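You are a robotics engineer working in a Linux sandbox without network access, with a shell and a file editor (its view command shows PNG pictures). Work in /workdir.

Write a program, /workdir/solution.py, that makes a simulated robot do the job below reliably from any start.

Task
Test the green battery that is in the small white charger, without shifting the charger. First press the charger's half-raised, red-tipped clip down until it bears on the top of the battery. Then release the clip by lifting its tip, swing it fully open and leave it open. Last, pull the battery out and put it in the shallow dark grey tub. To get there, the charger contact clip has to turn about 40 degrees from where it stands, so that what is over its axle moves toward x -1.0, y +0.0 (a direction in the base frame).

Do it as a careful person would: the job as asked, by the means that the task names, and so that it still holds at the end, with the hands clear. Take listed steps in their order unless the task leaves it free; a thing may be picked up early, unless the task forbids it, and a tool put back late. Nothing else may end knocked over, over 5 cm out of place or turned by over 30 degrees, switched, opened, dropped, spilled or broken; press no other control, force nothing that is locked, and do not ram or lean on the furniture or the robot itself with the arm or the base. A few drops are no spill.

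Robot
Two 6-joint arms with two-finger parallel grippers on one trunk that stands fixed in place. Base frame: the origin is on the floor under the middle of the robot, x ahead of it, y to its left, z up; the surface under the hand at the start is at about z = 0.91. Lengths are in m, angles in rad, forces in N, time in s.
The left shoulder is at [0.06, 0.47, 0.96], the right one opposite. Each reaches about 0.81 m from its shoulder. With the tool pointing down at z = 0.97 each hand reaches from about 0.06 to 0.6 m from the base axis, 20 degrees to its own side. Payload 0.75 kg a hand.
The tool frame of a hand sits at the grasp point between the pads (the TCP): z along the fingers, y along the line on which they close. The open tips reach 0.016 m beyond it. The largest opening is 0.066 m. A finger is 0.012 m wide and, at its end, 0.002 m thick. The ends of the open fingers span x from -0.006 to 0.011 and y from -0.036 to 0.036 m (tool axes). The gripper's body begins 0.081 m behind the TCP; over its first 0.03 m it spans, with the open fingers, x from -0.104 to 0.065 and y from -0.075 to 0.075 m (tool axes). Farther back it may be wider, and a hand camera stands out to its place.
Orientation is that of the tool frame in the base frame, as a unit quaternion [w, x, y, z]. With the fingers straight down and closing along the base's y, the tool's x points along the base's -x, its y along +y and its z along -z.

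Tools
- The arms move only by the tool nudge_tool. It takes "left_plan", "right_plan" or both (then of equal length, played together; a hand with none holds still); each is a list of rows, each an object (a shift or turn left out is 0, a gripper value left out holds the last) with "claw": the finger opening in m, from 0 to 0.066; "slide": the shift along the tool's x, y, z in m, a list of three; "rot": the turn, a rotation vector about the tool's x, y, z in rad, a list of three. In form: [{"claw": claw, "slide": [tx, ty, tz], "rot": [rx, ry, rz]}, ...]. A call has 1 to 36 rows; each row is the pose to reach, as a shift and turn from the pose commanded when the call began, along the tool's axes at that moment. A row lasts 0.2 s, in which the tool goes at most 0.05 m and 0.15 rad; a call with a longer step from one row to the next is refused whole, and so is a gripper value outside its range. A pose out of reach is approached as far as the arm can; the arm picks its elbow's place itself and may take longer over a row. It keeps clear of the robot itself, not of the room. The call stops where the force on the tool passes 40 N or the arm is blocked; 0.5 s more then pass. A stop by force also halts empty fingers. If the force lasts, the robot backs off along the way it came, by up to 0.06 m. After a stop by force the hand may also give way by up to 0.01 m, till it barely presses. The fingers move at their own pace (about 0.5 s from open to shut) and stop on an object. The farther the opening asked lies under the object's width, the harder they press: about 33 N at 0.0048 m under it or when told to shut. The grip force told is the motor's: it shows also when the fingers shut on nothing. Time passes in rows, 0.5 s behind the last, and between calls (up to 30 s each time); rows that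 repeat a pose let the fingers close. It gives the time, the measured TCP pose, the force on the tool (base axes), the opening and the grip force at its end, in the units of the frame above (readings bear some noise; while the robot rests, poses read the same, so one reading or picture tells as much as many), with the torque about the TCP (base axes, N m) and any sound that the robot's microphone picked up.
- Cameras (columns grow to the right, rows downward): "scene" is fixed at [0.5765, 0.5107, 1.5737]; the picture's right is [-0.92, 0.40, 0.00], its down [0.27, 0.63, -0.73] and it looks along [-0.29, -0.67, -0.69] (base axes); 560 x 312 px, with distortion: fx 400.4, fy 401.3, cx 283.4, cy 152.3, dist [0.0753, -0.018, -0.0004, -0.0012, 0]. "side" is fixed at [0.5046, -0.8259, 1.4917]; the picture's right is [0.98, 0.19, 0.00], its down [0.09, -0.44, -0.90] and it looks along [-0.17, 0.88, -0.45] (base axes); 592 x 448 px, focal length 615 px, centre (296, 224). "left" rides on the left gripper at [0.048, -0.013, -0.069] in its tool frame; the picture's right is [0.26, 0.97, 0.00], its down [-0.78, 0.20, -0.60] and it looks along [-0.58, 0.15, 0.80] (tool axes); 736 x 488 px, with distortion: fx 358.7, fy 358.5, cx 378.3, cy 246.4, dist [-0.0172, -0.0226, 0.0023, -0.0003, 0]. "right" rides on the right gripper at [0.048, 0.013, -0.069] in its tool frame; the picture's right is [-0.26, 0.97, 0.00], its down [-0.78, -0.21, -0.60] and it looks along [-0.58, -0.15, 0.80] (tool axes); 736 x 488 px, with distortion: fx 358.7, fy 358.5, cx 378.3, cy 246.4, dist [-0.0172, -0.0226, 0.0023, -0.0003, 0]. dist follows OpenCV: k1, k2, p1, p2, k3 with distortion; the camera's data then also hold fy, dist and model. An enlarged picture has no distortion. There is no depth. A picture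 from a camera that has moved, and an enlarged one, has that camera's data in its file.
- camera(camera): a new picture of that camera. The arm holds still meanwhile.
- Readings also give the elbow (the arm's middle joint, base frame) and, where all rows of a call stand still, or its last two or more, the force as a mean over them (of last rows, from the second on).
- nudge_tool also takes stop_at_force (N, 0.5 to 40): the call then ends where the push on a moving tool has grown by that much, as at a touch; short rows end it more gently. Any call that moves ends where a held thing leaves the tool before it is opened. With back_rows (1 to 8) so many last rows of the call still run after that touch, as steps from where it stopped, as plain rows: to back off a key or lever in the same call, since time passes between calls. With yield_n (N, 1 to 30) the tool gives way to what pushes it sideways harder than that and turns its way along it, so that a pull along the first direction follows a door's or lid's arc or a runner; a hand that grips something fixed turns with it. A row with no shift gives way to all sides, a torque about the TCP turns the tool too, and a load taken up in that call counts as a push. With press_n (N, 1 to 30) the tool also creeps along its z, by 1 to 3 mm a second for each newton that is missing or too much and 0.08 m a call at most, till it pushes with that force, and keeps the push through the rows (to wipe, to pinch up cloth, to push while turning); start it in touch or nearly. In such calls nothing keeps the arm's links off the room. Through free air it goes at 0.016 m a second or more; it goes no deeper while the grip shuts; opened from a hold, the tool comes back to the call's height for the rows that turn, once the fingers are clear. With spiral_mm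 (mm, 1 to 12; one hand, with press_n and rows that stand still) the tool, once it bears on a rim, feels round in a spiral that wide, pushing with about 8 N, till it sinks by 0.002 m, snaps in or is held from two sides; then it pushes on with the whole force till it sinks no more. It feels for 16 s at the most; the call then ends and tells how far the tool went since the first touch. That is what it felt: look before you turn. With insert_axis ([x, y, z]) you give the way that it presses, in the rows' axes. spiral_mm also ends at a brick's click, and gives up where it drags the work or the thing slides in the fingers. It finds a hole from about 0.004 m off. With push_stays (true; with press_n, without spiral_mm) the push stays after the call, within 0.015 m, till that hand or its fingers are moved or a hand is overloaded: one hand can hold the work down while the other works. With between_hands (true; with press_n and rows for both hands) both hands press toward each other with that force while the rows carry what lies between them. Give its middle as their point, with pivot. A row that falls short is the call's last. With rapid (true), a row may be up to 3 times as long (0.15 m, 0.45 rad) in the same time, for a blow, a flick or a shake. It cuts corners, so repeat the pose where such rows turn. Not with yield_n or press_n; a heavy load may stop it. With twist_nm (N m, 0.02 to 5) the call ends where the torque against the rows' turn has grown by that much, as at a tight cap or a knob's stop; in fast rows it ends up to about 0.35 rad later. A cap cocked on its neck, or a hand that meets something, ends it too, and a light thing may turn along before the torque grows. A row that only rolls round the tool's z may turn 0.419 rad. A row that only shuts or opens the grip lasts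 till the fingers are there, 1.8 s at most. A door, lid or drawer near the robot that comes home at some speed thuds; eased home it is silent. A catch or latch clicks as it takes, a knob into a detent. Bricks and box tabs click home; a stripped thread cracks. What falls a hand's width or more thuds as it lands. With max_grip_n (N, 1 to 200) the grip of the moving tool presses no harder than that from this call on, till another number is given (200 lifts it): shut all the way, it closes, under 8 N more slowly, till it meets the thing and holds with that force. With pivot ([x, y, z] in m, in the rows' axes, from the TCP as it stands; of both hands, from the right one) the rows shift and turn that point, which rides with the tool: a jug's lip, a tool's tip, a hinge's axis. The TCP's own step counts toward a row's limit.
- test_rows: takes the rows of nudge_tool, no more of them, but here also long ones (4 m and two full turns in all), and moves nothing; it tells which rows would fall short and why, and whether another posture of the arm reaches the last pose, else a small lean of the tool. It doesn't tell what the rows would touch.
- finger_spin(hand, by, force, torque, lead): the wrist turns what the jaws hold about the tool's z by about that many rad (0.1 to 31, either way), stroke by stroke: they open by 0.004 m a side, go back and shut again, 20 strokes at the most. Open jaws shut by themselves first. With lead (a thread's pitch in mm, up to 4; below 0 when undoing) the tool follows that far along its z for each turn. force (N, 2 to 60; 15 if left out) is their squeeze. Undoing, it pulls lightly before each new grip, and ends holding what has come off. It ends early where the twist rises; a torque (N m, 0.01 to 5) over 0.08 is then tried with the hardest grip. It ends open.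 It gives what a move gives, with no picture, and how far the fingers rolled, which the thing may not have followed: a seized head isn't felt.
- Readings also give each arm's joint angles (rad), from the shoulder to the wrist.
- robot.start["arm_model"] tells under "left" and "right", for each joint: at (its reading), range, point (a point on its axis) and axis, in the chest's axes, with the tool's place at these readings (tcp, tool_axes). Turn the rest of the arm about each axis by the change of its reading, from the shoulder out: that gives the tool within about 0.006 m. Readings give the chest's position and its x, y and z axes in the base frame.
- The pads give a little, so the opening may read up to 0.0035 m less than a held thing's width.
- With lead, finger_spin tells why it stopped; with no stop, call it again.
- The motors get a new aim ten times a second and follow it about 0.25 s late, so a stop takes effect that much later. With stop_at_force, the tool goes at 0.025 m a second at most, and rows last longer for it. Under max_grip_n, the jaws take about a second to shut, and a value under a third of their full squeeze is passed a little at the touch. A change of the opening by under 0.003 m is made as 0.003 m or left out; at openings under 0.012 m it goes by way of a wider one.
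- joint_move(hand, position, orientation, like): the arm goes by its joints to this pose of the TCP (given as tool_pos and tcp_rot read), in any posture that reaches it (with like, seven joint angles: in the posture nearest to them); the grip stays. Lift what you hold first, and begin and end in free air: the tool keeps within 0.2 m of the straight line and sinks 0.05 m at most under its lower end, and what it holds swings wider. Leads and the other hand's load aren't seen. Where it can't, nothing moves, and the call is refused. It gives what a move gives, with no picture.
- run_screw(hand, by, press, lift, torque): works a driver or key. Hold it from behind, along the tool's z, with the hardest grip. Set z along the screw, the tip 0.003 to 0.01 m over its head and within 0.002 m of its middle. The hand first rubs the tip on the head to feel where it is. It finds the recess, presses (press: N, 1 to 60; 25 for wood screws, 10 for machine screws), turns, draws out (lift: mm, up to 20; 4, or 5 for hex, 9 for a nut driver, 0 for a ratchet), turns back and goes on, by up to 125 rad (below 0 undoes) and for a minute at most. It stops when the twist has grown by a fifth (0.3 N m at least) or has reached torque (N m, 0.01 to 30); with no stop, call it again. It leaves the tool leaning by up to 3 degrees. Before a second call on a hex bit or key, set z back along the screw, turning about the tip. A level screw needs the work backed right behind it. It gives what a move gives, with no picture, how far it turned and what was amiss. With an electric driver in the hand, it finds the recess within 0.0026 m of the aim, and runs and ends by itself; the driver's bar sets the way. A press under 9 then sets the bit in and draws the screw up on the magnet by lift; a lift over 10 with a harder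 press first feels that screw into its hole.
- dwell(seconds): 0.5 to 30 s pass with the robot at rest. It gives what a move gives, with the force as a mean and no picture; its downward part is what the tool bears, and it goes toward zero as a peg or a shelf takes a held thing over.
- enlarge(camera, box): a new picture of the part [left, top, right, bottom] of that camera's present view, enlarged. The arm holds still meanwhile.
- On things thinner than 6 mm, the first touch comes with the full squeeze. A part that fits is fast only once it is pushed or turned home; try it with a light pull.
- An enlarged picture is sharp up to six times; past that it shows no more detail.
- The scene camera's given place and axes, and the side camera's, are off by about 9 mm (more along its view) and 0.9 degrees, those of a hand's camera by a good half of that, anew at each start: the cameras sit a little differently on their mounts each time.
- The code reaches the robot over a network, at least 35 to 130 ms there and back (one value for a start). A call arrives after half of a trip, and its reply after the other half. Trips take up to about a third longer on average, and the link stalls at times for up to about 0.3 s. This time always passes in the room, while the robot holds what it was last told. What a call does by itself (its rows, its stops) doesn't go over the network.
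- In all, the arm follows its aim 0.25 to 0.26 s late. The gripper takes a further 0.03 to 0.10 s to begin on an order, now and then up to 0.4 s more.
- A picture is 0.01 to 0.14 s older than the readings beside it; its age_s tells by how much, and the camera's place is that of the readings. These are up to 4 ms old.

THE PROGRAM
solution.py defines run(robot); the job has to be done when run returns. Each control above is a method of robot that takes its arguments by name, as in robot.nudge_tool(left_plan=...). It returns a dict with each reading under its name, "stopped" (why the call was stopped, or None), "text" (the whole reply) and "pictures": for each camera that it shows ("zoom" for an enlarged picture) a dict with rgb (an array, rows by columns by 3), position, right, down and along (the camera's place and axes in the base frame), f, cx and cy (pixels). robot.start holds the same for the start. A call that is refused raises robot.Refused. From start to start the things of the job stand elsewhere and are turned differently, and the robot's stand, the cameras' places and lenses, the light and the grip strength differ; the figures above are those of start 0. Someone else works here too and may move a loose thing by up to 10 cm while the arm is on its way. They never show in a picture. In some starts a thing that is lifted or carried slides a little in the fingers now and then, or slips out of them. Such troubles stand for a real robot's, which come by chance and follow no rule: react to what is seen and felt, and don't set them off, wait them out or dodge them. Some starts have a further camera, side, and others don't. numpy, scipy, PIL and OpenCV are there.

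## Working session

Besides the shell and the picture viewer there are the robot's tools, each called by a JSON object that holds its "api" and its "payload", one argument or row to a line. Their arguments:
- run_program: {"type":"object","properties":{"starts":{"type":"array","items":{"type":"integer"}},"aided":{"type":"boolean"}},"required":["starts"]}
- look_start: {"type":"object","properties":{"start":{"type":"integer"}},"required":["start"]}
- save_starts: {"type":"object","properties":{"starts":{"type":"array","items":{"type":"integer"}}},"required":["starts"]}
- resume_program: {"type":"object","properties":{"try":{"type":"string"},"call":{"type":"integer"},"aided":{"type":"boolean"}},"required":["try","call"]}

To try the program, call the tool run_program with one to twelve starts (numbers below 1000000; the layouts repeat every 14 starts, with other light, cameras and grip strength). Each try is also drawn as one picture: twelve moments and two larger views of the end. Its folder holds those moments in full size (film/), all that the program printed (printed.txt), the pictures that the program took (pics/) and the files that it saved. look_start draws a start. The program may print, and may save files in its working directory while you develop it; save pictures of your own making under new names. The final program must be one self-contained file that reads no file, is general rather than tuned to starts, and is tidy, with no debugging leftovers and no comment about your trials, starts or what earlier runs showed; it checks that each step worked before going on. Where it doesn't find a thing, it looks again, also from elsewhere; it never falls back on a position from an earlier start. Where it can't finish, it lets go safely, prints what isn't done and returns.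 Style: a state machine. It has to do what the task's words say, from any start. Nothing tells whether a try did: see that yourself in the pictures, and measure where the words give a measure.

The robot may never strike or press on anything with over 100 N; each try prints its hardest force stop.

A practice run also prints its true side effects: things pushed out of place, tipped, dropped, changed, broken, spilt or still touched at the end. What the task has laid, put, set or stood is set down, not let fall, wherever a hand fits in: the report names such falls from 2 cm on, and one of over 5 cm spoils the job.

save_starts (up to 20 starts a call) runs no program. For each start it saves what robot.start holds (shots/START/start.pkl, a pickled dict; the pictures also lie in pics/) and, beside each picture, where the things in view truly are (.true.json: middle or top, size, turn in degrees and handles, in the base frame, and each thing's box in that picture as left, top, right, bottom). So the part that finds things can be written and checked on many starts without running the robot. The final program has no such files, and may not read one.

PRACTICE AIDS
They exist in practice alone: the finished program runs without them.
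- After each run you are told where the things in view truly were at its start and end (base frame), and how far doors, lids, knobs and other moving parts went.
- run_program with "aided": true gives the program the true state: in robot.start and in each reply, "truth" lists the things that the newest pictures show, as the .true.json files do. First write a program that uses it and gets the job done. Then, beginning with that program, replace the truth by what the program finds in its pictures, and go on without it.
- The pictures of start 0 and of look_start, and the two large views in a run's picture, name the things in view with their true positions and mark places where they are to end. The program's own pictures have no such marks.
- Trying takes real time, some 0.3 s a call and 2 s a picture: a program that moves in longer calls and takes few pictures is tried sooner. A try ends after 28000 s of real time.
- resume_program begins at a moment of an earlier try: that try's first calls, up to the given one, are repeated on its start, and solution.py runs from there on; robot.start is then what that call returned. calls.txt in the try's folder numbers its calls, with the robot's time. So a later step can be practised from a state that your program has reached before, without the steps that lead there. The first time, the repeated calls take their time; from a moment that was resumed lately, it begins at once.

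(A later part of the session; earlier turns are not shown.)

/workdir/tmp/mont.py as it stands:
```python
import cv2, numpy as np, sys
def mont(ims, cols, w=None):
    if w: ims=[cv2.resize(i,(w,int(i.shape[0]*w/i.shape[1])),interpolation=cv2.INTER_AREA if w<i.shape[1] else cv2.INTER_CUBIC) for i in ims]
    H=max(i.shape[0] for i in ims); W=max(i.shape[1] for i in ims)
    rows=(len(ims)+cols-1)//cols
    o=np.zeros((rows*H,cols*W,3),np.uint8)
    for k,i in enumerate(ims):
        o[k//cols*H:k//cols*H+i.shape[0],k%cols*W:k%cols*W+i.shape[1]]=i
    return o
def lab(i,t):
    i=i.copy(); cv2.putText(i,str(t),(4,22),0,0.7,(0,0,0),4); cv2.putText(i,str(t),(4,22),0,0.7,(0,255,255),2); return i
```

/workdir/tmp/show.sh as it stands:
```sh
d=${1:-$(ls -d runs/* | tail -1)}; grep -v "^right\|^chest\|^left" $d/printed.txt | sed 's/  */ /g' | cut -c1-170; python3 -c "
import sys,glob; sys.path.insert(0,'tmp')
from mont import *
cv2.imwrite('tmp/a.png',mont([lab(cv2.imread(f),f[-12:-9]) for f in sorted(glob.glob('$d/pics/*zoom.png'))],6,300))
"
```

{"api": "run_program", "payload": {
  "starts": [0],
  "aided": true
}}

```text
start 0: the program ran to its end; ended at 54 s after 46 calls; force stops 0; side effects: charger is still touched; picture: runs/008_start0/film.png
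truly, at the start (base frame, m): charger contact clip middle [0.533, 0.16, 1.008], turned to 45.0 degrees (shut -4.0, open 100.0); rechargeable battery middle [0.538, 0.16, 0.955], turned 90.0 degrees; battery tub top [0.506, -0.104, 0.914], turned -14.0 degrees; teal hand towel middle [0.479, -0.369, 0.913], its own corners [[0.634, -0.517, 0.913], [0.636, -0.235, 0.914], [0.333, -0.227, 0.913], [0.33, -0.509, 0.915]], 100% lying open; battery charger middle [0.525, 0.16, 0.949], turned -90.0 degrees; white hand towel middle [0.479, -0.699, 0.913], its own corners [[0.634, -0.847, 0.913], [0.636, -0.565, 0.913], [0.333, -0.557, 0.913], [0.33, -0.839, 0.915]], 100% lying open; empty can middle [0.42, 0.55, 0.967], turned 56.0 degrees
truly, at the end (base frame, m): charger contact clip middle [0.564, 0.162, 1.044], turned to 100.0 degrees (shut -4.0, open 100.0); rechargeable battery middle [0.537, 0.162, 0.982], turned 91.0 degrees; battery tub top [0.506, -0.104, 0.914], turned -14.0 degrees; battery charger middle [0.524, 0.162, 0.975], turned -89.0 degrees; battery charger cord middle [0.801, 0.162, 0.947]; battery tub middle [0.506, -0.104, 0.92], turned -14.0 degrees; teal hand towel middle [0.479, -0.369, 0.913], its own corners [[0.634, -0.517, 0.913], [0.636, -0.235, 0.914], [0.333, -0.227, 0.913], [0.33, -0.509, 0.915]], 100% lying open; dehumidifier tank middle [0.689, 0.46, 0.98], turned 0.0 degrees; white hand towel middle [0.479, -0.699, 0.913], its own corners [[0.634, -0.847, 0.913], [0.636, -0.565, 0.913], [0.333, -0.557, 0.913], [0.33, -0.839, 0.915]], 100% lying open; dehumidifier middle [0.735, 0.46, 1.1], turned -90.0 degrees; battery charger plug middle [0.929, 0.16, 1.094], turned -90.0 degrees; empty can middle [0.42, 0.55, 0.967], turned 56.0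 degrees; battery charger socket switch middle [0.937, 0.134, 1.129], turned to 9.0 degrees (shut -9.0, open 9.0); dehumidifier power button middle [0.71, 0.41, 1.292], slid to -0.0 (shut 0.0, open 0.003)
truly, parts that move: charger contact clip turns from -4 (shut) to 100 (open) degrees: 45 at the start, -0.1 to 100 on the way, 100 at the end; dehumidifier power button slides from 0 (shut) to 3 (open) mm: -0 at the start, -0 to -0 on the way, -0 at the end; battery charger socket switch turns from -9 (shut) to 9 (open) degrees: 9 at the start, 9 to 9 on the way, 9 at the end
ery', [0.538, 0.16, 0.955], 0, 90.0) ('rger', [0.525, 0.16, 0.949], 0, -90.0)
t=31.2 to [0.5468 0.16   1.0381] err [ 0.3 -0.3 -1. ] dq [ 0.  4.  0. -5.  6.  4. -9.] F [-13.3, 11.4, -1.7] w 0.0029 0.1 
   truth ('clip', 96.3) ('tery', [0.538, 0.16, 0.955], 0, 90.0) ('rger', [0.525, 0.16, 0.949], 0, -90.0)
t=32.6 to [0.551  0.16   1.0376] err [ 0.  -1.  -0.5] dq [ 1.  3.  0. -4.  3.  2. -4.] F [-14.4, 10.4, -1.8] w 0.0029 0.1 
   truth ('clip', 100.0) ('tery', [0.538, 0.16, 0.956], 0, 90.0) ('rger', [0.525, 0.16, 0.949], 0, -90.0)
t=35.1 to [0.448  0.16   0.9865] err [0.7 0.3 0.1] dq [-3. -1.  0.  1. -1. -5. -3.] F [11.1, -12.9, -2.8] w 0.0029 0.1 
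grip 0.066 0.2 [8.1, -12.1, -3.1] [0.4479 0.1603 0.9872]
sight track [0.73 0.41] [ 1.8 11.7 -6.5] [-1.82  2.28  2.98]
t=38.5 to [0.5037 0.16   0.9776] err [-1.  -0.1 -0.1] dq [ 1. -2.  0.  3.  1. -2.  5.] F [-10.8, 11.4, 0.9] w 0.066 0.1 
sight band [0.96 0.39] [-6.1 11.3 -5.8] [-1.83  2.28  2.98]
t=41.4 to [0.5337 0.16   0.9726] err [-0.7 -0.   0.7] dq [ 1. -3.  0.  4. -5. -1.  8.] F [-12.9, 11.0, -0.6] w 0.066 0.1 
sight band [1.  0.5] [-7.3 11.4 -5.3] [-1.84  2.28  2.98]
t=42.8 to [0.5337 0.16   0.9726] err [ 0.5 -0.2 -0.2] dq [-1.  1.  0.  0. -3. -5.  3.] F [-13.0, 11.6, 0.2] w 0.066 0.1 
   truth ('clip', 100.0) ('tery', [0.538, 0.16, 0.955], 0, 90.0) ('rger', [0.525, 0.16, 0.949], 0, -90.0)
grip 0.0237 11.5 [-9.0, 9.4, 2.2] [0.5344 0.1594 0.9718]
grip 0.0234 31.7 [-9.1, 8.3, 1.4] [0.5346 0.1593 0.9718]
   truth ('clip', 100.0) ('tery', [0.538, 0.16, 0.955], 0, 90.0) ('rger', [0.525, 0.16, 0.949], 0, -90.0)
t=47.7 to [0.5337 0.16   0.9766] err [ 0.2 -0.1 -4.3] dq [-1.  7.  0.  0.  1. -2.  3.] F [1.4, -0.3, -11.7] w 0.0234 31.5 
   truth ('clip', 100.0) ('tery', [0.537, 0.161, 0.956], 0, 90.0) ('rger', [0.525, 0.161, 0.949], 0, -90.0)
t=49.5 to [0.5337 0.16   0.9826] err [ 0.1  0.  -5.2] dq [-1.  8.  0.  1.  2. -2. -1.] F [0.9, 1.2, -12.4] w 0.0234 32.0 
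   truth ('clip', 100.0) ('tery', [0.537, 0.161, 0.961], 0, 90.0) ('rger', [0.524, 0.161, 0.954], 0, -90.0)
t=51.5 to [0.5337 0.16   0.9926] err [-0.2 -0.8 -6. ] dq [ 3. 14.  0. -7.  9. 11. -7.] F [1.0, -0.1, -11.1] w 0.0234 31.4 
   truth ('clip', 100.0) ('tery', [0.536, 0.16, 0.97], 1, 90.0) ('rger', [0.524, 0.16, 0.963], 1, -90.0)
t=53.7 to [0.5337 0.16   1.0026] err [ 0.5  1.9 -3.9] dq [-1.  8.  0. -4.  8. 11. -9.] F [6.2, -7.3, -7.3] w 0.0234 31.9 
   truth ('clip', 100.0) ('tery', [0.537, 0.162, 0.982], 1, 91.0) ('rger', [0.524, 0.162, 0.975], 1, -89.0)
```

```bash
cd /workdir; bash tmp/show.sh | head -42
```

```text
t=3.3 to [0.428 0.16 1.0465] err [-0.6 -0.6 -0.4] dq [ 0. 4. 0. -7. 6. 9. -10.] F [-2.9, 0.6, 3.7] w 0.066 0.0 
sight find [0.87 0.22] [-1.8 3.8 -3.2] [-2.54 2.56 1.7 ]
t=5.6 to [0.398 0.16 1.0065] err [-1.2 0.5 0.7] dq [ 1. -5. 0. 3. 4. -0. 2.] F [1.1, -1.5, 6.2] w 0.066 0.1 
sight track [0.83 0.38] [ 1.1 11.3 -7.2] [-1.66 2.37 2.78]
t=7.4 to [0.448 0.16 0.9865] err [-0.5 -0.5 -1.2] dq [ 1. 0. 0. 4. -5. -5. 1.] F [-10.0, 10.0, 1.1] w 0.066 0.0 
sight track [0.81 0.41] [ 2.2 11.9 -6.6] [-1.94 2.3 2.8 ]
t=10.0 to [0.5239 0.16 1.0408] err [-0.1 -0.5 -1. ] dq [ 1. 2. 0. 1. -3. -1. 8.] F [-12.4, 12.0, -2.9] w 0.0039 0.0 
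t=11.3 to [0.5239 0.16 1.0408] err [0. 0.1 0.1] dq [-1. -1. 0. -1. 6. -1. -5.] F [2.2, -2.7, -7.2] w 0.0039 0.0 
t=14.5 to [0.4993 0.16 1.0024] err [ 0.7 -0.3 0.8] dq [-2. -1. 0. 0. -3. -6. 6.] F [1.1, -0.2, 6.6] w 0.0039 0.0 
 truth ('clip', -0.1) ('tery', [0.537, 0.16, 0.955], 0, 90.0) ('rger', [0.525, 0.16, 0.949], 0, -90.0)
t=17.3 to [0.448 0.16 0.9865] err [-0.3 -0.6 -0.9] dq [ 2. 2. 0. 2. -7. -1. 12.] F [11.3, -12.9, -2.8] w 0.0039 0.1 
grip 0.0658 0.0 [7.0, -7.0, -3.2] [0.4465 0.1601 0.9858]
sight track [0.79 0.27] [ 2.2 12.1 -6.7] [-1.92 2.28 3.01]
t=20.7 to [0.4685 0.16 0.9707] err [-0.6 -0.2 -1.3] dq [ 2. 3. 0. 1. -4. 3. 6.] F [-10.2, 10.6, 0.5] w 0.0029 0.1 
t=22.9 to [0.4935 0.16 0.9707] err [0.7 0.5 0.7] dq [-1. 1. 0. -2. -1. 3. 2.] F [-10.7, 11.6, 0.7] w 0.0029 0.0 
 truth ('clip', 0.1) ('tery', [0.537, 0.16, 0.955], 0, 90.0) ('rger', [0.525, 0.16, 0.949], 0, -90.0)
t=25.5 to [0.4935 0.16 0.9957] err [1.4 0.8 0.7] dq [-3. 1. 0. -5. 4. 2. -6.] F [-0.1, 1.1, -8.4] w 0.0029 0.1 
 truth ('clip', 19.3) ('tery', [0.538, 0.16, 0.955], 0, 90.0) ('rger', [0.525, 0.16, 0.949], 0, -90.0)
t=28.7 to [0.5182 0.16 1.0311] err [-0.7 0.1 0.6] dq [-1. -5. 0. 4. 5. -6. -5.] F [-11.9, 12.6, -3.2] w 0.0029 0.1 
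 truth ('clip', 61.0) ('tery', [0.538, 0.16, 0.955], 0, 90.0) ('rger', [0.525, 0.16, 0.949], 0, -90.0)
t=31.2 to [0.5468 0.16 1.0381] err [ 0.3 -0.3 -1. ] dq [ 0. 4. 0. -5. 6. 4. -9.] F [-13.3, 11.4, -1.7] w 0.0029 0.1 
 truth ('clip', 96.3) ('tery', [0.538, 0.16, 0.955], 0, 90.0) ('rger', [0.525, 0.16, 0.949], 0, -90.0)
t=32.6 to [0.551 0.16 1.0376] err [ 0. -1. -0.5] dq [ 1. 3. 0. -4. 3. 2. -4.] F [-14.4, 10.4, -1.8] w 0.0029 0.1 
 truth ('clip', 100.0) ('tery', [0.538, 0.16, 0.956], 0, 90.0) ('rger', [0.525, 0.16, 0.949], 0, -90.0)
t=35.1 to [0.448 0.16 0.9865] err [0.7 0.3 0.1] dq [-3. -1. 0. 1. -1. -5. -3.] F [11.1, -12.9, -2.8] w 0.0029 0.1 
grip 0.066 0.2 [8.1, -12.1, -3.1] [0.4479 0.1603 0.9872]
sight track [0.73 0.41] [ 1.8 11.7 -6.5] [-1.82 2.28 2.98]
t=38.5 to [0.5037 0.16 0.9776] err [-1. -0.1 -0.1] dq [ 1. -2. 0. 3. 1. -2. 5.] F [-10.8, 11.4, 0.9] w 0.066 0.1 
sight band [0.96 0.39] [-6.1 11.3 -5.8] [-1.83 2.28 2.98]
t=41.4 to [0.5337 0.16 0.9726] err [-0.7 -0. 0.7] dq [ 1. -3. 0. 4. -5. -1. 8.] F [-12.9, 11.0, -0.6] w 0.066 0.1 
sight band [1. 0.5] [-7.3 11.4 -5.3] [-1.84 2.28 2.98]
t=42.8 to [0.5337 0.16 0.9726] err [ 0.5 -0.2 -0.2] dq [-1. 1. 0. 0. -3. -5. 3.] F [-13.0, 11.6, 0.2] w 0.066 0.1 
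 truth ('clip', 100.0) ('tery', [0.538, 0.16, 0.955], 0, 90.0) ('rger', [0.525, 0.16, 0.949], 0, -90.0)
grip 0.0237 11.5 [-9.0, 9.4, 2.2] [0.5344 0.1594 0.9718]
grip 0.0234 31.7 [-9.1, 8.3, 1.4] [0.5346 0.1593 0.9718]
 truth ('clip', 100.0) ('tery', [0.538, 0.16, 0.955], 0, 90.0) ('rger', [0.525, 0.16, 0.949], 0, -90.0)
t=47.7 to [0.5337 0.16 0.9766] err [ 0.2 -0.1 -4.3] dq [-1. 7. 0. 0. 1. -2. 3.] F [1.4, -0.3, -11.7] w 0.0234 31.5 
 truth ('clip', 100.0) ('tery', [0.537, 0.161, 0.956], 0, 90.0) ('rger', [0.525, 0.161, 0.949], 0, -90.0)
t=49.5 to [0.5337 0.16 0.9826] err [ 0.1 0. -5.2] dq [-1. 8. 0. 1. 2. -2. -1.] F [0.9, 1.2, -12.4] w 0.0234 32.0 
 truth ('clip', 100.0) ('tery', [0.537, 0.161, 0.961], 0, 90.0) ('rger', [0.524, 0.161, 0.954], 0, -90.0)
t=51.5 to [0.5337 0.16 0.9926] err [-0.2 -0.8 -6. ] dq [ 3. 14. 0. -7. 9. 11. -7.] F [1.0, -0.1, -11.1] w 0.0234 31.4 
 truth ('clip', 100.0) ('tery', [0.536, 0.16, 0.97], 1, 90.0) ('rger', [0.524, 0.16, 0.963], 1, -90.0)
```

View /workdir/tmp/a.png

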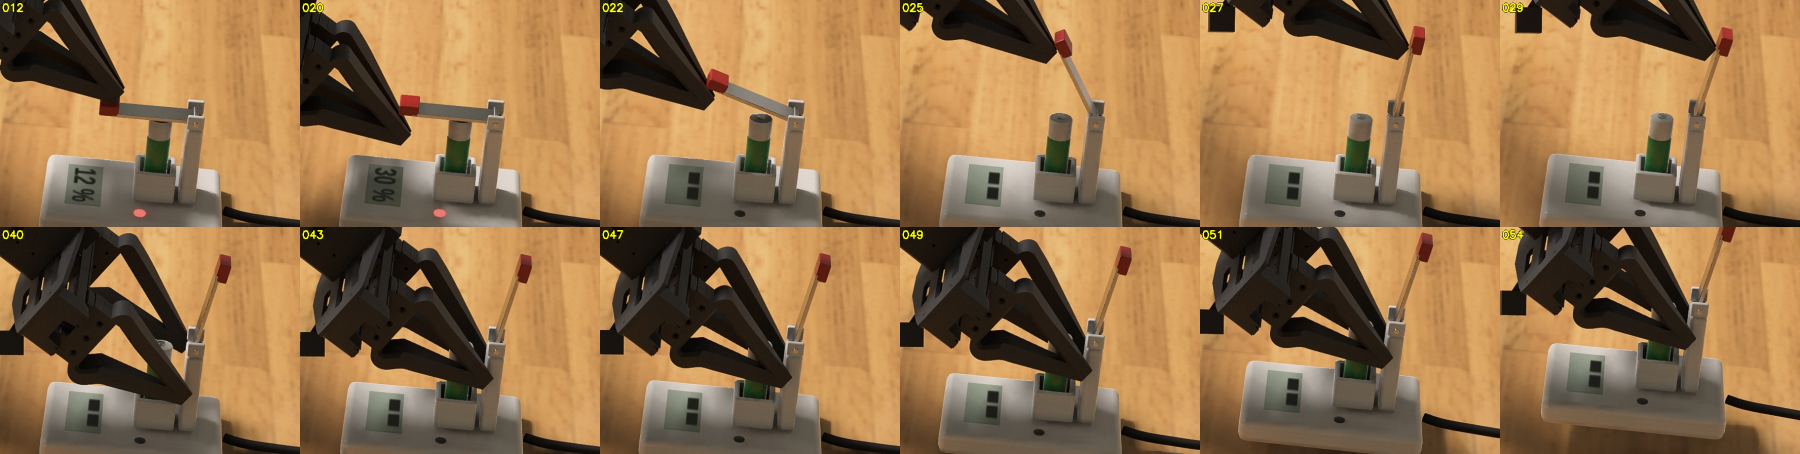

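```bash
cd /workdir; ls; ls dev tmp runs
```

```text
dev
pics
runs
shots
solution.py
start0
tmp
dev:
arm.py
core.py
det.py
exp2.py
exp3.py
exp4.py
exp5.py
exp6.py
vis.py

runs:
002_start0
003_start0
004_start0
005_start0
005_start2
005_start5
005_start7
005_start8
005_start9
006_start0
006_start4
007_start0
008_start0

tmp:
a.png
b.png
ba.pkl
ba.py
ba2.pkl
ba2.py
c.png
feat.py
fin.py
left.png
lib.py
mont.py
scene.png
show.sh
sil.py
t1.py
t2.py
t3.py
wire.py
```

```bash
cd /workdir; cat dev/core.py dev/vis.py
```

```text
import numpy as np, cv2, pickle
from scipy.spatial.transform import Rotation
np.set_printoptions(precision=4,suppress=True,linewidth=170)
def rot(v): return Rotation.from_rotvec(v).as_matrix()
def rotvec(M): return Rotation.from_matrix(M).as_rotvec()
def quat(M):
    x,y,z,w=Rotation.from_matrix(M).as_quat(); return [float(w),float(x),float(y),float(z)]
def unit(v): v=np.asarray(v,float); return v/np.linalg.norm(v)
def Rz(a): return rot([0,0,a])
def Ry(a): return rot([0,a,0])
DOWN=np.diag([-1.,1,-1])
def aim(heading,pitch,roll=0.):
    return Rz(heading)@Ry(pitch-np.pi/2)@DOWN@Rz(roll)
def pose(r,h):
    q=r[h+'_tcp_rot']; return np.array(r[h+'_tool_pos']), Rotation.from_quat([q[1],q[2],q[3],q[0]]).as_matrix()
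class Kin:
    def __init__(s,start,h):
        m=start['arm_model'][h]; C=np.array(start['chest axes']).T; c=np.array(start['chest position'])
        s.at=np.array(m['at']); s.rng=np.array(m['range']); s.pt=np.array(m['point'])@C.T+c; s.ax=np.array(m['axis'])@C.T
        s.tcp=C@np.array(m['tcp'])+c; s.M=Rotation.from_matrix(C@np.array(m['tool_axes']).T).as_matrix()
    def fk(s,q,jac=False):
        Rm=np.eye(3); t=np.zeros(3); P=[];A=[]
        for i in range(7):
            P.append(Rm@s.pt[i]+t); A.append(Rm@s.ax[i])
            if i==2: continue
            G=rot(unit(s.ax[i])*(q[i]-s.at[i])); t=t+Rm@(s.pt[i]-G@s.pt[i]); Rm=Rm@G
        p=Rm@s.tcp+t; M=Rm@s.M
        if not jac: return p,M
        return p,M,np.array([np.r_[np.cross(a,p-x),a] for a,x in zip(A,P)]).T
    def ik(s,p,M,q):
        q=np.array(q,float)
        for _ in range(60):
            p0,M0,J=s.fk(q,True); e=np.r_[p-p0,rotvec(M@M0.T)]
            if np.linalg.norm(e)<1e-6: break
            d=J.T@np.linalg.solve(J@J.T+1e-5*np.eye(6),e); q+=d*min(1,0.3/np.abs(d).max())
        return q
class Mover:
    def __init__(s,robot,h):
        s.robot=robot; s.h=h; s.r=robot.start; s.kin=Kin(robot.start,h); s.cmd=pose(robot.start,h); s.log=[]
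    def rec(s,kind,r,**kw):
        s.r=r if "time" in r and s.h+"_tcp_rot" in r else s.r; s.log.append(dict(kind=kind,cmd=s.cmd,r={k:v for k,v in r.items() if k!='pictures'},pics=r.get('pictures'),**kw))
    def jm(s,p,M):
        r=s.robot.joint_move(hand=s.h,position=[float(x) for x in p],orientation=quat(M)); s.cmd=(np.array(p),M); s.rec('jm',r); s.show(); return r
    def show(s):
        r=s.r; p,M=pose(r,s.h); q=np.array(r[s.h+'_joint angles']); qc=s.kin.ik(*s.cmd,q)
        print(f"t={r['time']:.1f} cmd",s.cmd[0],'err',((p-s.cmd[0])*1000).round(1),'dq',((q-qc)*1000).round(0),'F',r[s.h+'_contact_force'],'w',r[s.h+'_gripper_width'],r[s.h+'_finger_force'],r['stopped'],[k for k in r if 'reach' in k or 'sound' in k or 'hear' in k])
    def path(s,way,step=0.025,turn=0.1,claw=None,hold=0,**kw):
        p0,M0=s.cmd; rows=[]; a=s.cmd
        for p1,M1 in way:
            p1=np.array(p1); rv=rotvec(a[1].T@M1); n=int(max(1,np.ceil(np.linalg.norm(p1-a[0])/step),np.ceil(np.linalg.norm(rv)/turn)))
            for i in range(1,n+1):
                p=a[0]+(p1-a[0])*i/n; M=a[1]@rot(rv*i/n)
                rows.append({'slide':[float(x) for x in M0.T@(p-p0)],'rot':[float(x) for x in rotvec(M0.T@M)]})
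            a=(p1,M1)
        rows+=[dict(rows[-1]) for _ in range(hold)]
        if claw is not None:
            for x in rows: x['claw']=claw
        r=s.robot.nudge_tool(**{s.h+'_plan':rows},**kw); s.cmd=a; s.rec('nudge',r); s.show(); return r
    def go(s,p,M=None,**kw): return s.path([(p,s.cmd[1] if M is None else M)],**kw)
    def snap(s,cam=None,**kw):
        r=s.robot.camera(camera=cam or s.h); s.rec('cam',r,**kw); return r['pictures'][cam or s.h]
    def zoom(s,cam,X,half,pic=None):
        c=pic or s.robot.start['pictures'][cam]; d=np.array(X)-c['position']; z=d@c['along']; H,W=c['rgb'].shape[:2]
        u=np.array([c['cx']+c['f']*(d@c['right'])/z, c['cy']+c['f']*(d@c['down'])/z]); w=c['f']/z*half
        box=[int(max(0,u[0]-w)),int(max(0,u[1]-w)),int(min(W,u[0]+w)),int(min(H,u[1]+w))]
        try: r=s.robot.enlarge(camera=cam,box=box)
        except s.robot.Refused as e: print(e); return None
        s.rec('zoom',r,cam=cam); return r['pictures']['zoom']
    def save(s,name='log.pkl'): pickle.dump(s.log,open(name,'wb'))
def frame(M=None,p=(0,0,0)):
    T=np.eye(4); T[:3,3]=p
    if M is not None: T[:3,:3]=M
    return T
def inv(T): return frame(T[:3,:3].T,-T[:3,:3].T@T[:3,3])
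def apply(T,X): return np.asarray(X)@T[:3,:3].T+T[:3,3]
def nudged(T,d): return T@frame(rot(d[3:]),d[:3])
class View:
    def __init__(s,pic):
        s.rgb=np.ascontiguousarray(pic['rgb'][...,:3]); s.h,s.w=s.rgb.shape[:2]
        s.f=np.array([pic['f'],pic.get('fy',pic['f'])],float); s.c=np.array([pic['cx'],pic['cy']],float)-0.5
        s.dist=np.array(pic.get('dist',np.zeros(5)),float)
        A=np.array([pic['right'],pic['down'],pic['along']],float).T
        s.T=frame(Rotation.from_matrix(A).as_matrix(),pic['position'])
    def pixels(s,X):
        X=np.asarray(X,float); z=np.maximum(X[...,2],1e-3); x,y=X[...,0]/z,X[...,1]/z
        k1,k2,p1,p2,k3=s.dist; r=np.minimum(x*x+y*y,2.0); g=1+r*(k1+r*(k2+r*k3))
        return np.stack([x*g+2*p1*x*y+p2*(r+2*x*x),y*g+p1*(r+2*y*y)+2*p2*x*y],-1)*s.f+s.c
    def rays(s,uv):
        n=((np.asarray(uv,float).reshape(-1,1,2)-s.c)/s.f)
        n=cv2.undistortPoints(n,np.eye(3),s.dist).reshape(-1,2)
        return np.c_[n,np.ones(len(n))]
def sample(img,uv,fill=np.nan):
    return cv2.remap(img,uv[...,0].astype('f4'),uv[...,1].astype('f4'),cv2.INTER_LINEAR,borderMode=cv2.BORDER_CONSTANT,borderValue=(fill,)*3)
def segment(a,b,out,n,trim=0.1):
    a,b=np.array(a,float),np.array(b,float); t=np.linspace(trim,1-trim,n)[:,None]
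    return np.hstack([a+(b-a)*t,np.tile(unit(b-a),(n,1)),np.tile(out,(n,1))])
def rectangle(x0,x1,y0,y1,step,z=0.):
    nx,ny=max(3,int((x1-x0)/step)),max(3,int((y1-y0)/step))
    return np.vstack([segment((x0,y0,z),(x0,y1,z),(-1,0,0),ny,.15),segment((x1,y0,z),(x1,y1,z),(1,0,0),ny,.15),segment((x0,y0,z),(x1,y0,z),(0,-1,0),nx,.15),segment((x0,y1,z),(x1,y1,z),(0,1,0),nx,.15)])
def circle(x,y,r,n,z=0.):
    a=np.arange(n)*2*np.pi/n; c,s_=np.cos(a),np.sin(a); o=0*a
    return np.c_[x+r*c,y+r*s_,o+z,-s_,c,o,c,s_,o]
def normals(view,T,E):
    u=view.pixels(apply(T,E[:,:3])); t=view.pixels(apply(T,E[:,:3]+1e-4*E[:,3:6]))-u; o=view.pixels(apply(T,E[:,:3]+1e-4*E[:,6:9]))-u
    n=np.c_[-t[:,1],t[:,0]]; n/=np.linalg.norm(n,axis=1,keepdims=True)+1e-12
    return u,n*np.where((n*o).sum(1)<0,-1,1)[:,None]
def rises(img,u,n,reach,least=0.06):
    s=np.arange(-reach-1.5,reach+1.6,0.5); prof=sample(img,u[:,None]+s[None,:,None]*n[:,None])
    inside=np.isfinite(prof).all(1); prof=np.nan_to_num(prof)
    g=prof[:,4:]-prof[:,:-4]; s=s[2:-2]; rel=g/(np.maximum(prof[:,4:],prof[:,:-4])+8)
    peak=(g[:,1:-1]>=g[:,:-2])&(g[:,1:-1]>g[:,2:])
    k=np.argmax(peak*np.minimum(rel[:,1:-1],3*least)*(1-0.5*np.abs(s[1:-1])/reach),1)+1; i=np.arange(len(u))
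    a,b,c=g[i,k-1],g[i,k],g[i,k+1]; d=s[k]+0.25*np.clip((a-c)/np.minimum(a-2*b+c,-1e-6),-1,1)
    return u+d[:,None]*n, inside&peak[i,k-1]&(rel[i,k]>least)
def fit_edges(view,img,T,E,sigma,reaches,least=0.06):
    T0=T; d=np.zeros(6); sigma=np.asarray(sigma,float)
    for reach in reaches:
        u,n=normals(view,nudged(T0,d),E); hit,ok=rises(img,u,n,reach,least)
        if ok.sum()<8: return T0,np.zeros(len(E),bool),9.
        f=lambda d:((view.pixels(apply(nudged(T0,d),E[ok,:3]))-hit[ok])*n[ok]).sum(1)
        c=max(0.5,reach/5)
        for _ in range(4):
            r=f(d); J=np.array([(f(d+e*1e-6)-r)/1e-6 for e in np.eye(6)]).T; w=1/(1+(r/c)**2)/c**2
            d-=np.linalg.solve(J.T@(J*w[:,None])+np.diag(sigma**-2),J.T@(w*r)+d/sigma**2)
    r=f(d); good=ok.copy(); good[ok]=np.abs(r)<1.2
    return nudged(T0,d),good,float(np.sqrt(np.mean(r[good[ok]]**2))) if good.any() else 9.
```

```bash
cd /workdir; cat dev/det.py dev/arm.py dev/exp6.py
```

```text
TABLE_Z=0.91
DECK_Z=0.9265
MOUNT={'left':([0.048,-0.013,-0.0703],[0.256,0.9667,0.],[-0.577,0.153,0.802]),'right':([0.048,0.013,-0.0719],[-0.256,0.9667,0.],[-0.577,-0.153,0.802])}
def nominal_mount(h):
    p,r,a=MOUNT[h]; return frame(Rotation.from_matrix(np.array([r,np.cross(a,r),a]).T).as_matrix(),p)
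def grey(view,blur=0.8): return cv2.GaussianBlur(view.rgb.astype('f4').mean(2),(0,0),blur)
def finger_edges(w):
    E=[]
    for s in (1,-1):
        y=w/2
        E+=[segment((-.0024,s*y,.016),(.0076,s*y,.016),(0,0,1),8,.2),
            segment((-.0024,s*y,.016),(-.0194,s*(y+.0045),-.034),(-1,-s,0),16,.05),
            segment((.0076,s*(y+.0017),.016),(.0139,s*(y+.014),-.014),(1,s,0),12,.08)]
    return np.vstack(E)
def calibrate(view,hand,w):
    g=grey(view,1); E=finger_edges(w); T=inv(nominal_mount(hand)); u,n=normals(view,T,E)
    ax=np.arange(-.02,.0201,.001); D=np.stack(np.meshgrid(ax,ax,ax[::2]),-1).reshape(-1,1,3); best=[]
    for part in np.array_split(D,4):
        U=view.pixels(apply(T,E[:,:3])[None]+part); a=sample(g,U+3*n,0); b=sample(g,U-3*n,0)
        best.append(np.clip((a-b)/(a+b+10),-.1,.3).mean(1))
    T=frame(None,D[np.argmax(np.concatenate(best)),0])@T
    T,good,rms=fit_edges(view,g,T,E,[.005]*3+[.004]*3,(8,5,3),.12)
    return inv(T),good.mean(),rms
LCD=(-.0533,-.0314,.025); SCREW=(-.0075,.028,.0033); LAMP=(-.0400,-.0335,.0024,.0165)
DECK=np.vstack([rectangle(LCD[0],LCD[1],-LCD[2],LCD[2],.0025)]+[rectangle(LAMP[0],LAMP[1],a,b,.002) for a,b in((LAMP[2],LAMP[3]),(-LAMP[3],-LAMP[2]))]+[circle(SCREW[0],y,SCREW[2],12) for y in(SCREW[1],-SCREW[1])])
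def on_plane(view,T,uv,z):
    d=view.rays(uv)@T[:3,:3].T; k=(z-T[2,3])/np.minimum(d[:,2],-1e-3)
    return T[:3,3]+d*k[:,None]
def fit_deck(view,g,T,reaches=(6,4,3,2)):
    return fit_edges(view,g,T,DECK,[.02]*3+[.06]*3,reaches,0.05)
def find_charger(view,cam):
    g=grey(view,0.7); spots=[]
    for size in (15,41):
        light=cv2.morphologyEx(g,cv2.MORPH_CLOSE,np.ones((size,size),np.uint8))
        n,lab_,st,cen=cv2.connectedComponentsWithStats((g<0.62*light).astype('u1'))
        for k in range(1,n):
            if 8<=st[k,4]<4000:
                P=on_plane(view,cam,cen[k]+np.array([[0,0],[1,0],[0,1]]),DECK_Z)
                area=st[k,4]*np.linalg.norm(np.cross(P[1]-P[0],P[2]-P[0]))
                if 35e-6<area<200e-6 and all(np.linalg.norm(P[0]-q)>.002 for q in spots): spots.append(P[0])
    best=None; gap=LAMP[2]+LAMP[3]
    for a in spots:
        for b in spots:
            d=np.linalg.norm(a-b)
            if not 0.75*gap<d<1.3*gap: continue
            y=(a-b)/d; M=np.array([np.cross(y,[0,0,1]),y,[0,0,1]]).T
            mid=cam[:3,3]+((a+b)/2-cam[:3,3])*gap/d
            T=inv(cam)@frame(M,mid-M[:,0]*(LAMP[0]+LAMP[1])/2)
            px=view.f[0]/T[2,3]/1000
            T,good,rms=fit_deck(view,g,T,(max(4,3*px),max(3,2*px),3,2))
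            if best is None or good.mean()>best[1]: best=(T,good.mean(),rms)
    return best
def paleness(view,blur=0.7): return cv2.GaussianBlur(view.rgb.min(2).astype('f4'),(0,0),blur)
def ungreen(view,blur=0.8):
    c=cv2.GaussianBlur(view.rgb.astype('f4'),(0,0),blur)
    return 100-100*np.clip((c[...,1]-np.maximum(c[...,0],c[...,2]))/(c[...,1]+20),0,0.5)*1.6
def shift_search(view,img,T,E,span,step):
    u,n=normals(view,T,E); X=apply(T,E[:,:3]); z=unit(X.mean(0)); x=unit(np.cross([0,1,0],z)); y=np.cross(z,x)
    ax=np.arange(-span,span+1e-6,step); D=np.stack(np.meshgrid(ax,ax,ax[::4]),-1).reshape(-1,3)@np.array([x,y,z]); score=[]
    for part in np.array_split(D,1+len(D)//4000):
        U=view.pixels(X[None]+part[:,None]); a=sample(img,U+1.5*n); b=sample(img,U-1.5*n)
        score.append(np.nan_to_num(np.clip((a-b)/(a+b+10),-.05,.12)).mean(1))
    return frame(None,D[np.argmax(np.concatenate(score))])@T
PANEL=np.vstack([rectangle(LCD[0],LCD[1],-LCD[2],LCD[2],.0025)]+[circle(SCREW[0],y,SCREW[2],12) for y in(SCREW[1],-SCREW[1])])
DASHES=np.vstack([rectangle(LAMP[0],LAMP[1],a,b,.002) for a,b in((LAMP[2],LAMP[3]),(-LAMP[3],-LAMP[2]))])
def band_edges(eye,low=.024):
    a=np.arctan2(eye[1],eye[0]); h=np.arccos(.007/np.hypot(eye[0],eye[1])); E=[]
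    for s in (1,-1):
        o=np.array([np.cos(a+s*h),np.sin(a+s*h),0]); E.append(segment(.007*o+[0,0,low],.007*o+[0,0,.037],o,8,.05))
    t=a+np.linspace(-1,1,9); o=0*t
    E.append(np.c_[.007*np.cos(t),.007*np.sin(t),o+.0385,-np.sin(t),np.cos(t),o,o,o,o+1])
    return np.vstack(E)
def track_charger(view,T,span,turn,dashes=True):
    g=paleness(view); E=np.vstack([PANEL,band_edges(inv(T)[:3,3])]+[DASHES]*dashes)
    T=shift_search(view,g,T,E,span,.001)
    T,good,rms=fit_edges(view,g,T,E,[.005]*3+[turn]*3,(5,3,2,2),.05)
    return T,good.mean(),rms
def track_band(view,T,span=.006):
    g=ungreen(view); E=band_edges(inv(T)[:3,3]); T=shift_search(view,g,T,E,span,.0005)
    T,good,rms=fit_edges(view,g,T,E,[.003]*3+[.002]*3,(5,3,3),.05)
    return T,good.mean(),rms
class Arm:
    def __init__(s,robot,h):
        s.robot=robot; s.h=h; s.kin=Kin(robot.start,h); s.mount=nominal_mount(h); s.dp=np.zeros(3); s.dR=np.eye(3)
        s.take(robot.start); s.aim=s.q+s.lead0(s.q).mean(0)*0.65; s.extra=np.zeros((2,7))
    def take(s,r):
        s.r=r; s.read=frame(s.kin.fk(r[s.h+'_joint angles'])[1],r[s.h+'_tool_pos']); s.width=r[s.h+'_gripper_width']
        s.q=s.kin.ik(s.read[:3,3],s.read[:3,:3],r[s.h+'_joint angles'])
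    @property
    def T(s): return frame(s.dR@s.read[:3,:3],s.read[:3,3]+s.dp)
    def correct(s,T): s.dp=T[:3,3]-s.read[:3,3]; s.dR=T[:3,:3]@s.read[:3,:3].T
    def lead(s,q): return s.lead0(q)+s.extra
    def lead0(s,q):
        p,M=s.kin.fk(q); r=np.linalg.norm((p-0.2*M[:,2]-s.kin.pt[1])[:2])
        return np.array([[2.5,-3,0,-.5,2,2.5,2.5],[-2.5,-(10+78*r),0,-15,-3,-3,-2.5]])*1e-3
    def joints(s,T,q): return s.kin.ik(T[:3,3]-s.dp,s.dR.T@T[:3,:3],q)
    def move(s,way,step=0.02,turn=0.1,claw=None,hold=2,start=None,learn=True,**kw):
        a=s.T if start is None else start; q=s.q if start is None else s.joints(start,s.q); aim=s.aim.copy(); aims=[]; sense=np.zeros(7)
        for b in way:
            rv=rotvec(a[:3,:3].T@b[:3,:3]); d=b[:3,3]-a[:3,3]; n=int(max(1,np.ceil(np.linalg.norm(d)/step),np.ceil(np.linalg.norm(rv)/turn)))
            for i in range(1,n+1):
                q1=s.joints(frame(a[:3,:3]@rot(rv*i/n),a[:3,3]+d*i/n),q); up,down=s.lead(q1); dq=q1-q
                aim=np.where(dq>3e-4,q1+up,np.where(dq<-3e-4,q1+down,aim+dq)); aims.append(aim); q=q1; sense=np.where(np.abs(dq)>3e-4,np.sign(dq),sense)
            a=b
        aims+=[aim]*hold
        for i in range(0,len(aims),36):
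            p0,M0=s.kin.fk(s.aim); rows=[]
            for x in aims[i:i+36]:
                p,M=s.kin.fk(x); rows.append({'slide':[float(v) for v in M0.T@(p-p0)],'rot':[float(v) for v in rotvec(M0.T@M)]})
                if claw is not None: rows[-1]['claw']=claw
            r=s.robot.nudge_tool(**{s.h+'_plan':rows},**kw); s.aim=x; s.take(r)
        if learn:
            miss=np.clip(q-s.q,-.012,.012); s.extra+=np.array([np.where(sense>0,.6,.3),np.where(sense<0,.6,.3)])*miss*(sense!=0)
        print(f"t={r['time']:.1f} to",way[-1][:3,3],'err',((s.T[:3,3]-way[-1][:3,3])*1000).round(1),'dq',((s.q-q)*1000).round(0),'F',r[s.h+'_contact_force'],'w',s.width,r[s.h+'_finger_force'],r['stopped'] or '',*[(k,r[k]) for k in r if not k.startswith(('left_','right_','chest','left joints','right joints')) and k not in('time','text','stopped','truth','pictures')])
        return r
    def goto(s,T,tol=0.0015,tries=3,**kw):
        for _ in range(tries):
            s.move([T],**kw)
            if np.linalg.norm(s.T[:3,3]-T[:3,3])<tol: break
    def grip(s,w,n=3,**kw):
        r=s.robot.nudge_tool(**{s.h+'_plan':[{'claw':w}]*n},**kw); s.take(r); print('grip',s.width,r[s.h+'_finger_force'],r[s.h+'_contact_force'],s.T[:3,3])
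    def look(s):
        r=s.robot.camera(camera=s.h); s.truth=r.get('truth'); return View(r['pictures'][s.h])
def spy(robot,X,half=0.07,cam='side'):
    c=robot.start['pictures'][cam]; d=np.array(X)-c['position']; z=d@c['along']; H,W=c['rgb'].shape[:2]
    u=np.array([c['cx']+c['f']*(d@c['right'])/z, c['cy']+c['f']*(d@c['down'])/z]); w=c['f']/z*half
    r=robot.enlarge(camera=cam,box=[int(max(0,u[0]-w)),int(max(0,u[1]-w)),int(min(W,u[0]+w)),int(min(H,u[1]+w))])
    print('   truth',*[(t['name'][-4:],t['now']) if 'now' in t else (t['name'][-4:],t['centre'],t.get('tilt'),t.get('yaw')) for t in r.get('truth',[]) if t['name'] in('charger contact clip','rechargeable battery','battery charger')])
def run(robot):
    s=robot.start; T={t['name']:t for t in s['truth']}
    b=np.array(T['rechargeable battery']['centre']); d=np.radians
    C=frame(None,[b[0],b[1],DECK_Z]); a=Arm(robot,'left')
    a.mount=calibrate(View(s['pictures']['left']),'left',.066)[0]
    def sight(kind,*args):
        v=a.look(); P=inv(a.T@a.mount)@C
        r=find_charger(v,a.T@a.mount) if kind=='find' else track_band(v,P) if kind=='band' else track_charger(v,P,*args)
        if r and r[1]>.6: a.correct(C@inv(r[0])@inv(a.mount))
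        print('sight',kind,r and np.round(r[1:],2),(a.dp*1000).round(1),np.degrees(rotvec(a.dR)).round(2))
    def at(x,z,M,pt=(0,0,0)): return C@frame(M,np.array([x,0,z])-M@pt)
    O=np.array([.020,.0555]); LOW=(.0076,0,.016); UP=(-.0024,0,.016)
    def arc(th,r,n): th=d(th); return O+r*np.array([-np.cos(th),np.sin(th)])+n*np.array([np.sin(th),np.cos(th)])
    see=lambda:spy(robot,b+[-.015,0,.035])
    a.move([at(-.11,.12,aim(0,d(60)))],turn=.08); sight('find')
    M=aim(0,d(35))
    a.move([at(-.14,.08,M)]); sight('track',.012,.03)
    a.goto(at(-.09,.06,M)); sight('track',.006,.01)
    a.move([at(-.05,.115,M,LOW),at(*arc(54,.05,.005),M,LOW)],claw=0.003); a.goto(at(*arc(54,.05,.005),M,LOW))
    a.move([at(*arc(t,.05,.005),M,LOW) for t in range(50,-4,-5)],step=.005); see()
    a.move([at(-.035,.075,M,LOW),at(-.09,.06,M)],step=.01); a.grip(.066); sight('track',.006,.01,False)
    a.goto(at(-.055,.037,M,UP),claw=.003)
    a.goto(at(-.030,.037,M,UP),step=.005); see()
    a.move([at(-.030,.062,M,UP)],step=.004); see()
    a.move([at(*arc(t,.049,-.001),M,UP) for t in range(15,61,5)],step=.005); see()
    a.move([at(*arc(t,.049,-.001),M,UP) for t in range(65,96,5)],step=.005); see()
    a.move([at(*arc(t,.049,-.001),M,UP) for t in (100,)],step=.005); see()
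    a.move([at(-.02,.105,M,UP),at(-.09,.06,M)]); a.grip(.066); sight('track',.006,.01)
    G=(.0025,0,.007)
    a.goto(at(-.03,.045,M,G)); sight('band')
    a.goto(at(0,.040,M,G),step=.005,tol=.001); sight('band')
    a.goto(at(0,.040,M,G),step=.005,tol=.001); see()
    a.grip(0.022); a.grip(0.0,n=5); see(); a.look()
    for z in (.044,.05,.06,.07):
        a.move([at(0,z,M,G)],step=.004,learn=False); see()
    a.look()
```

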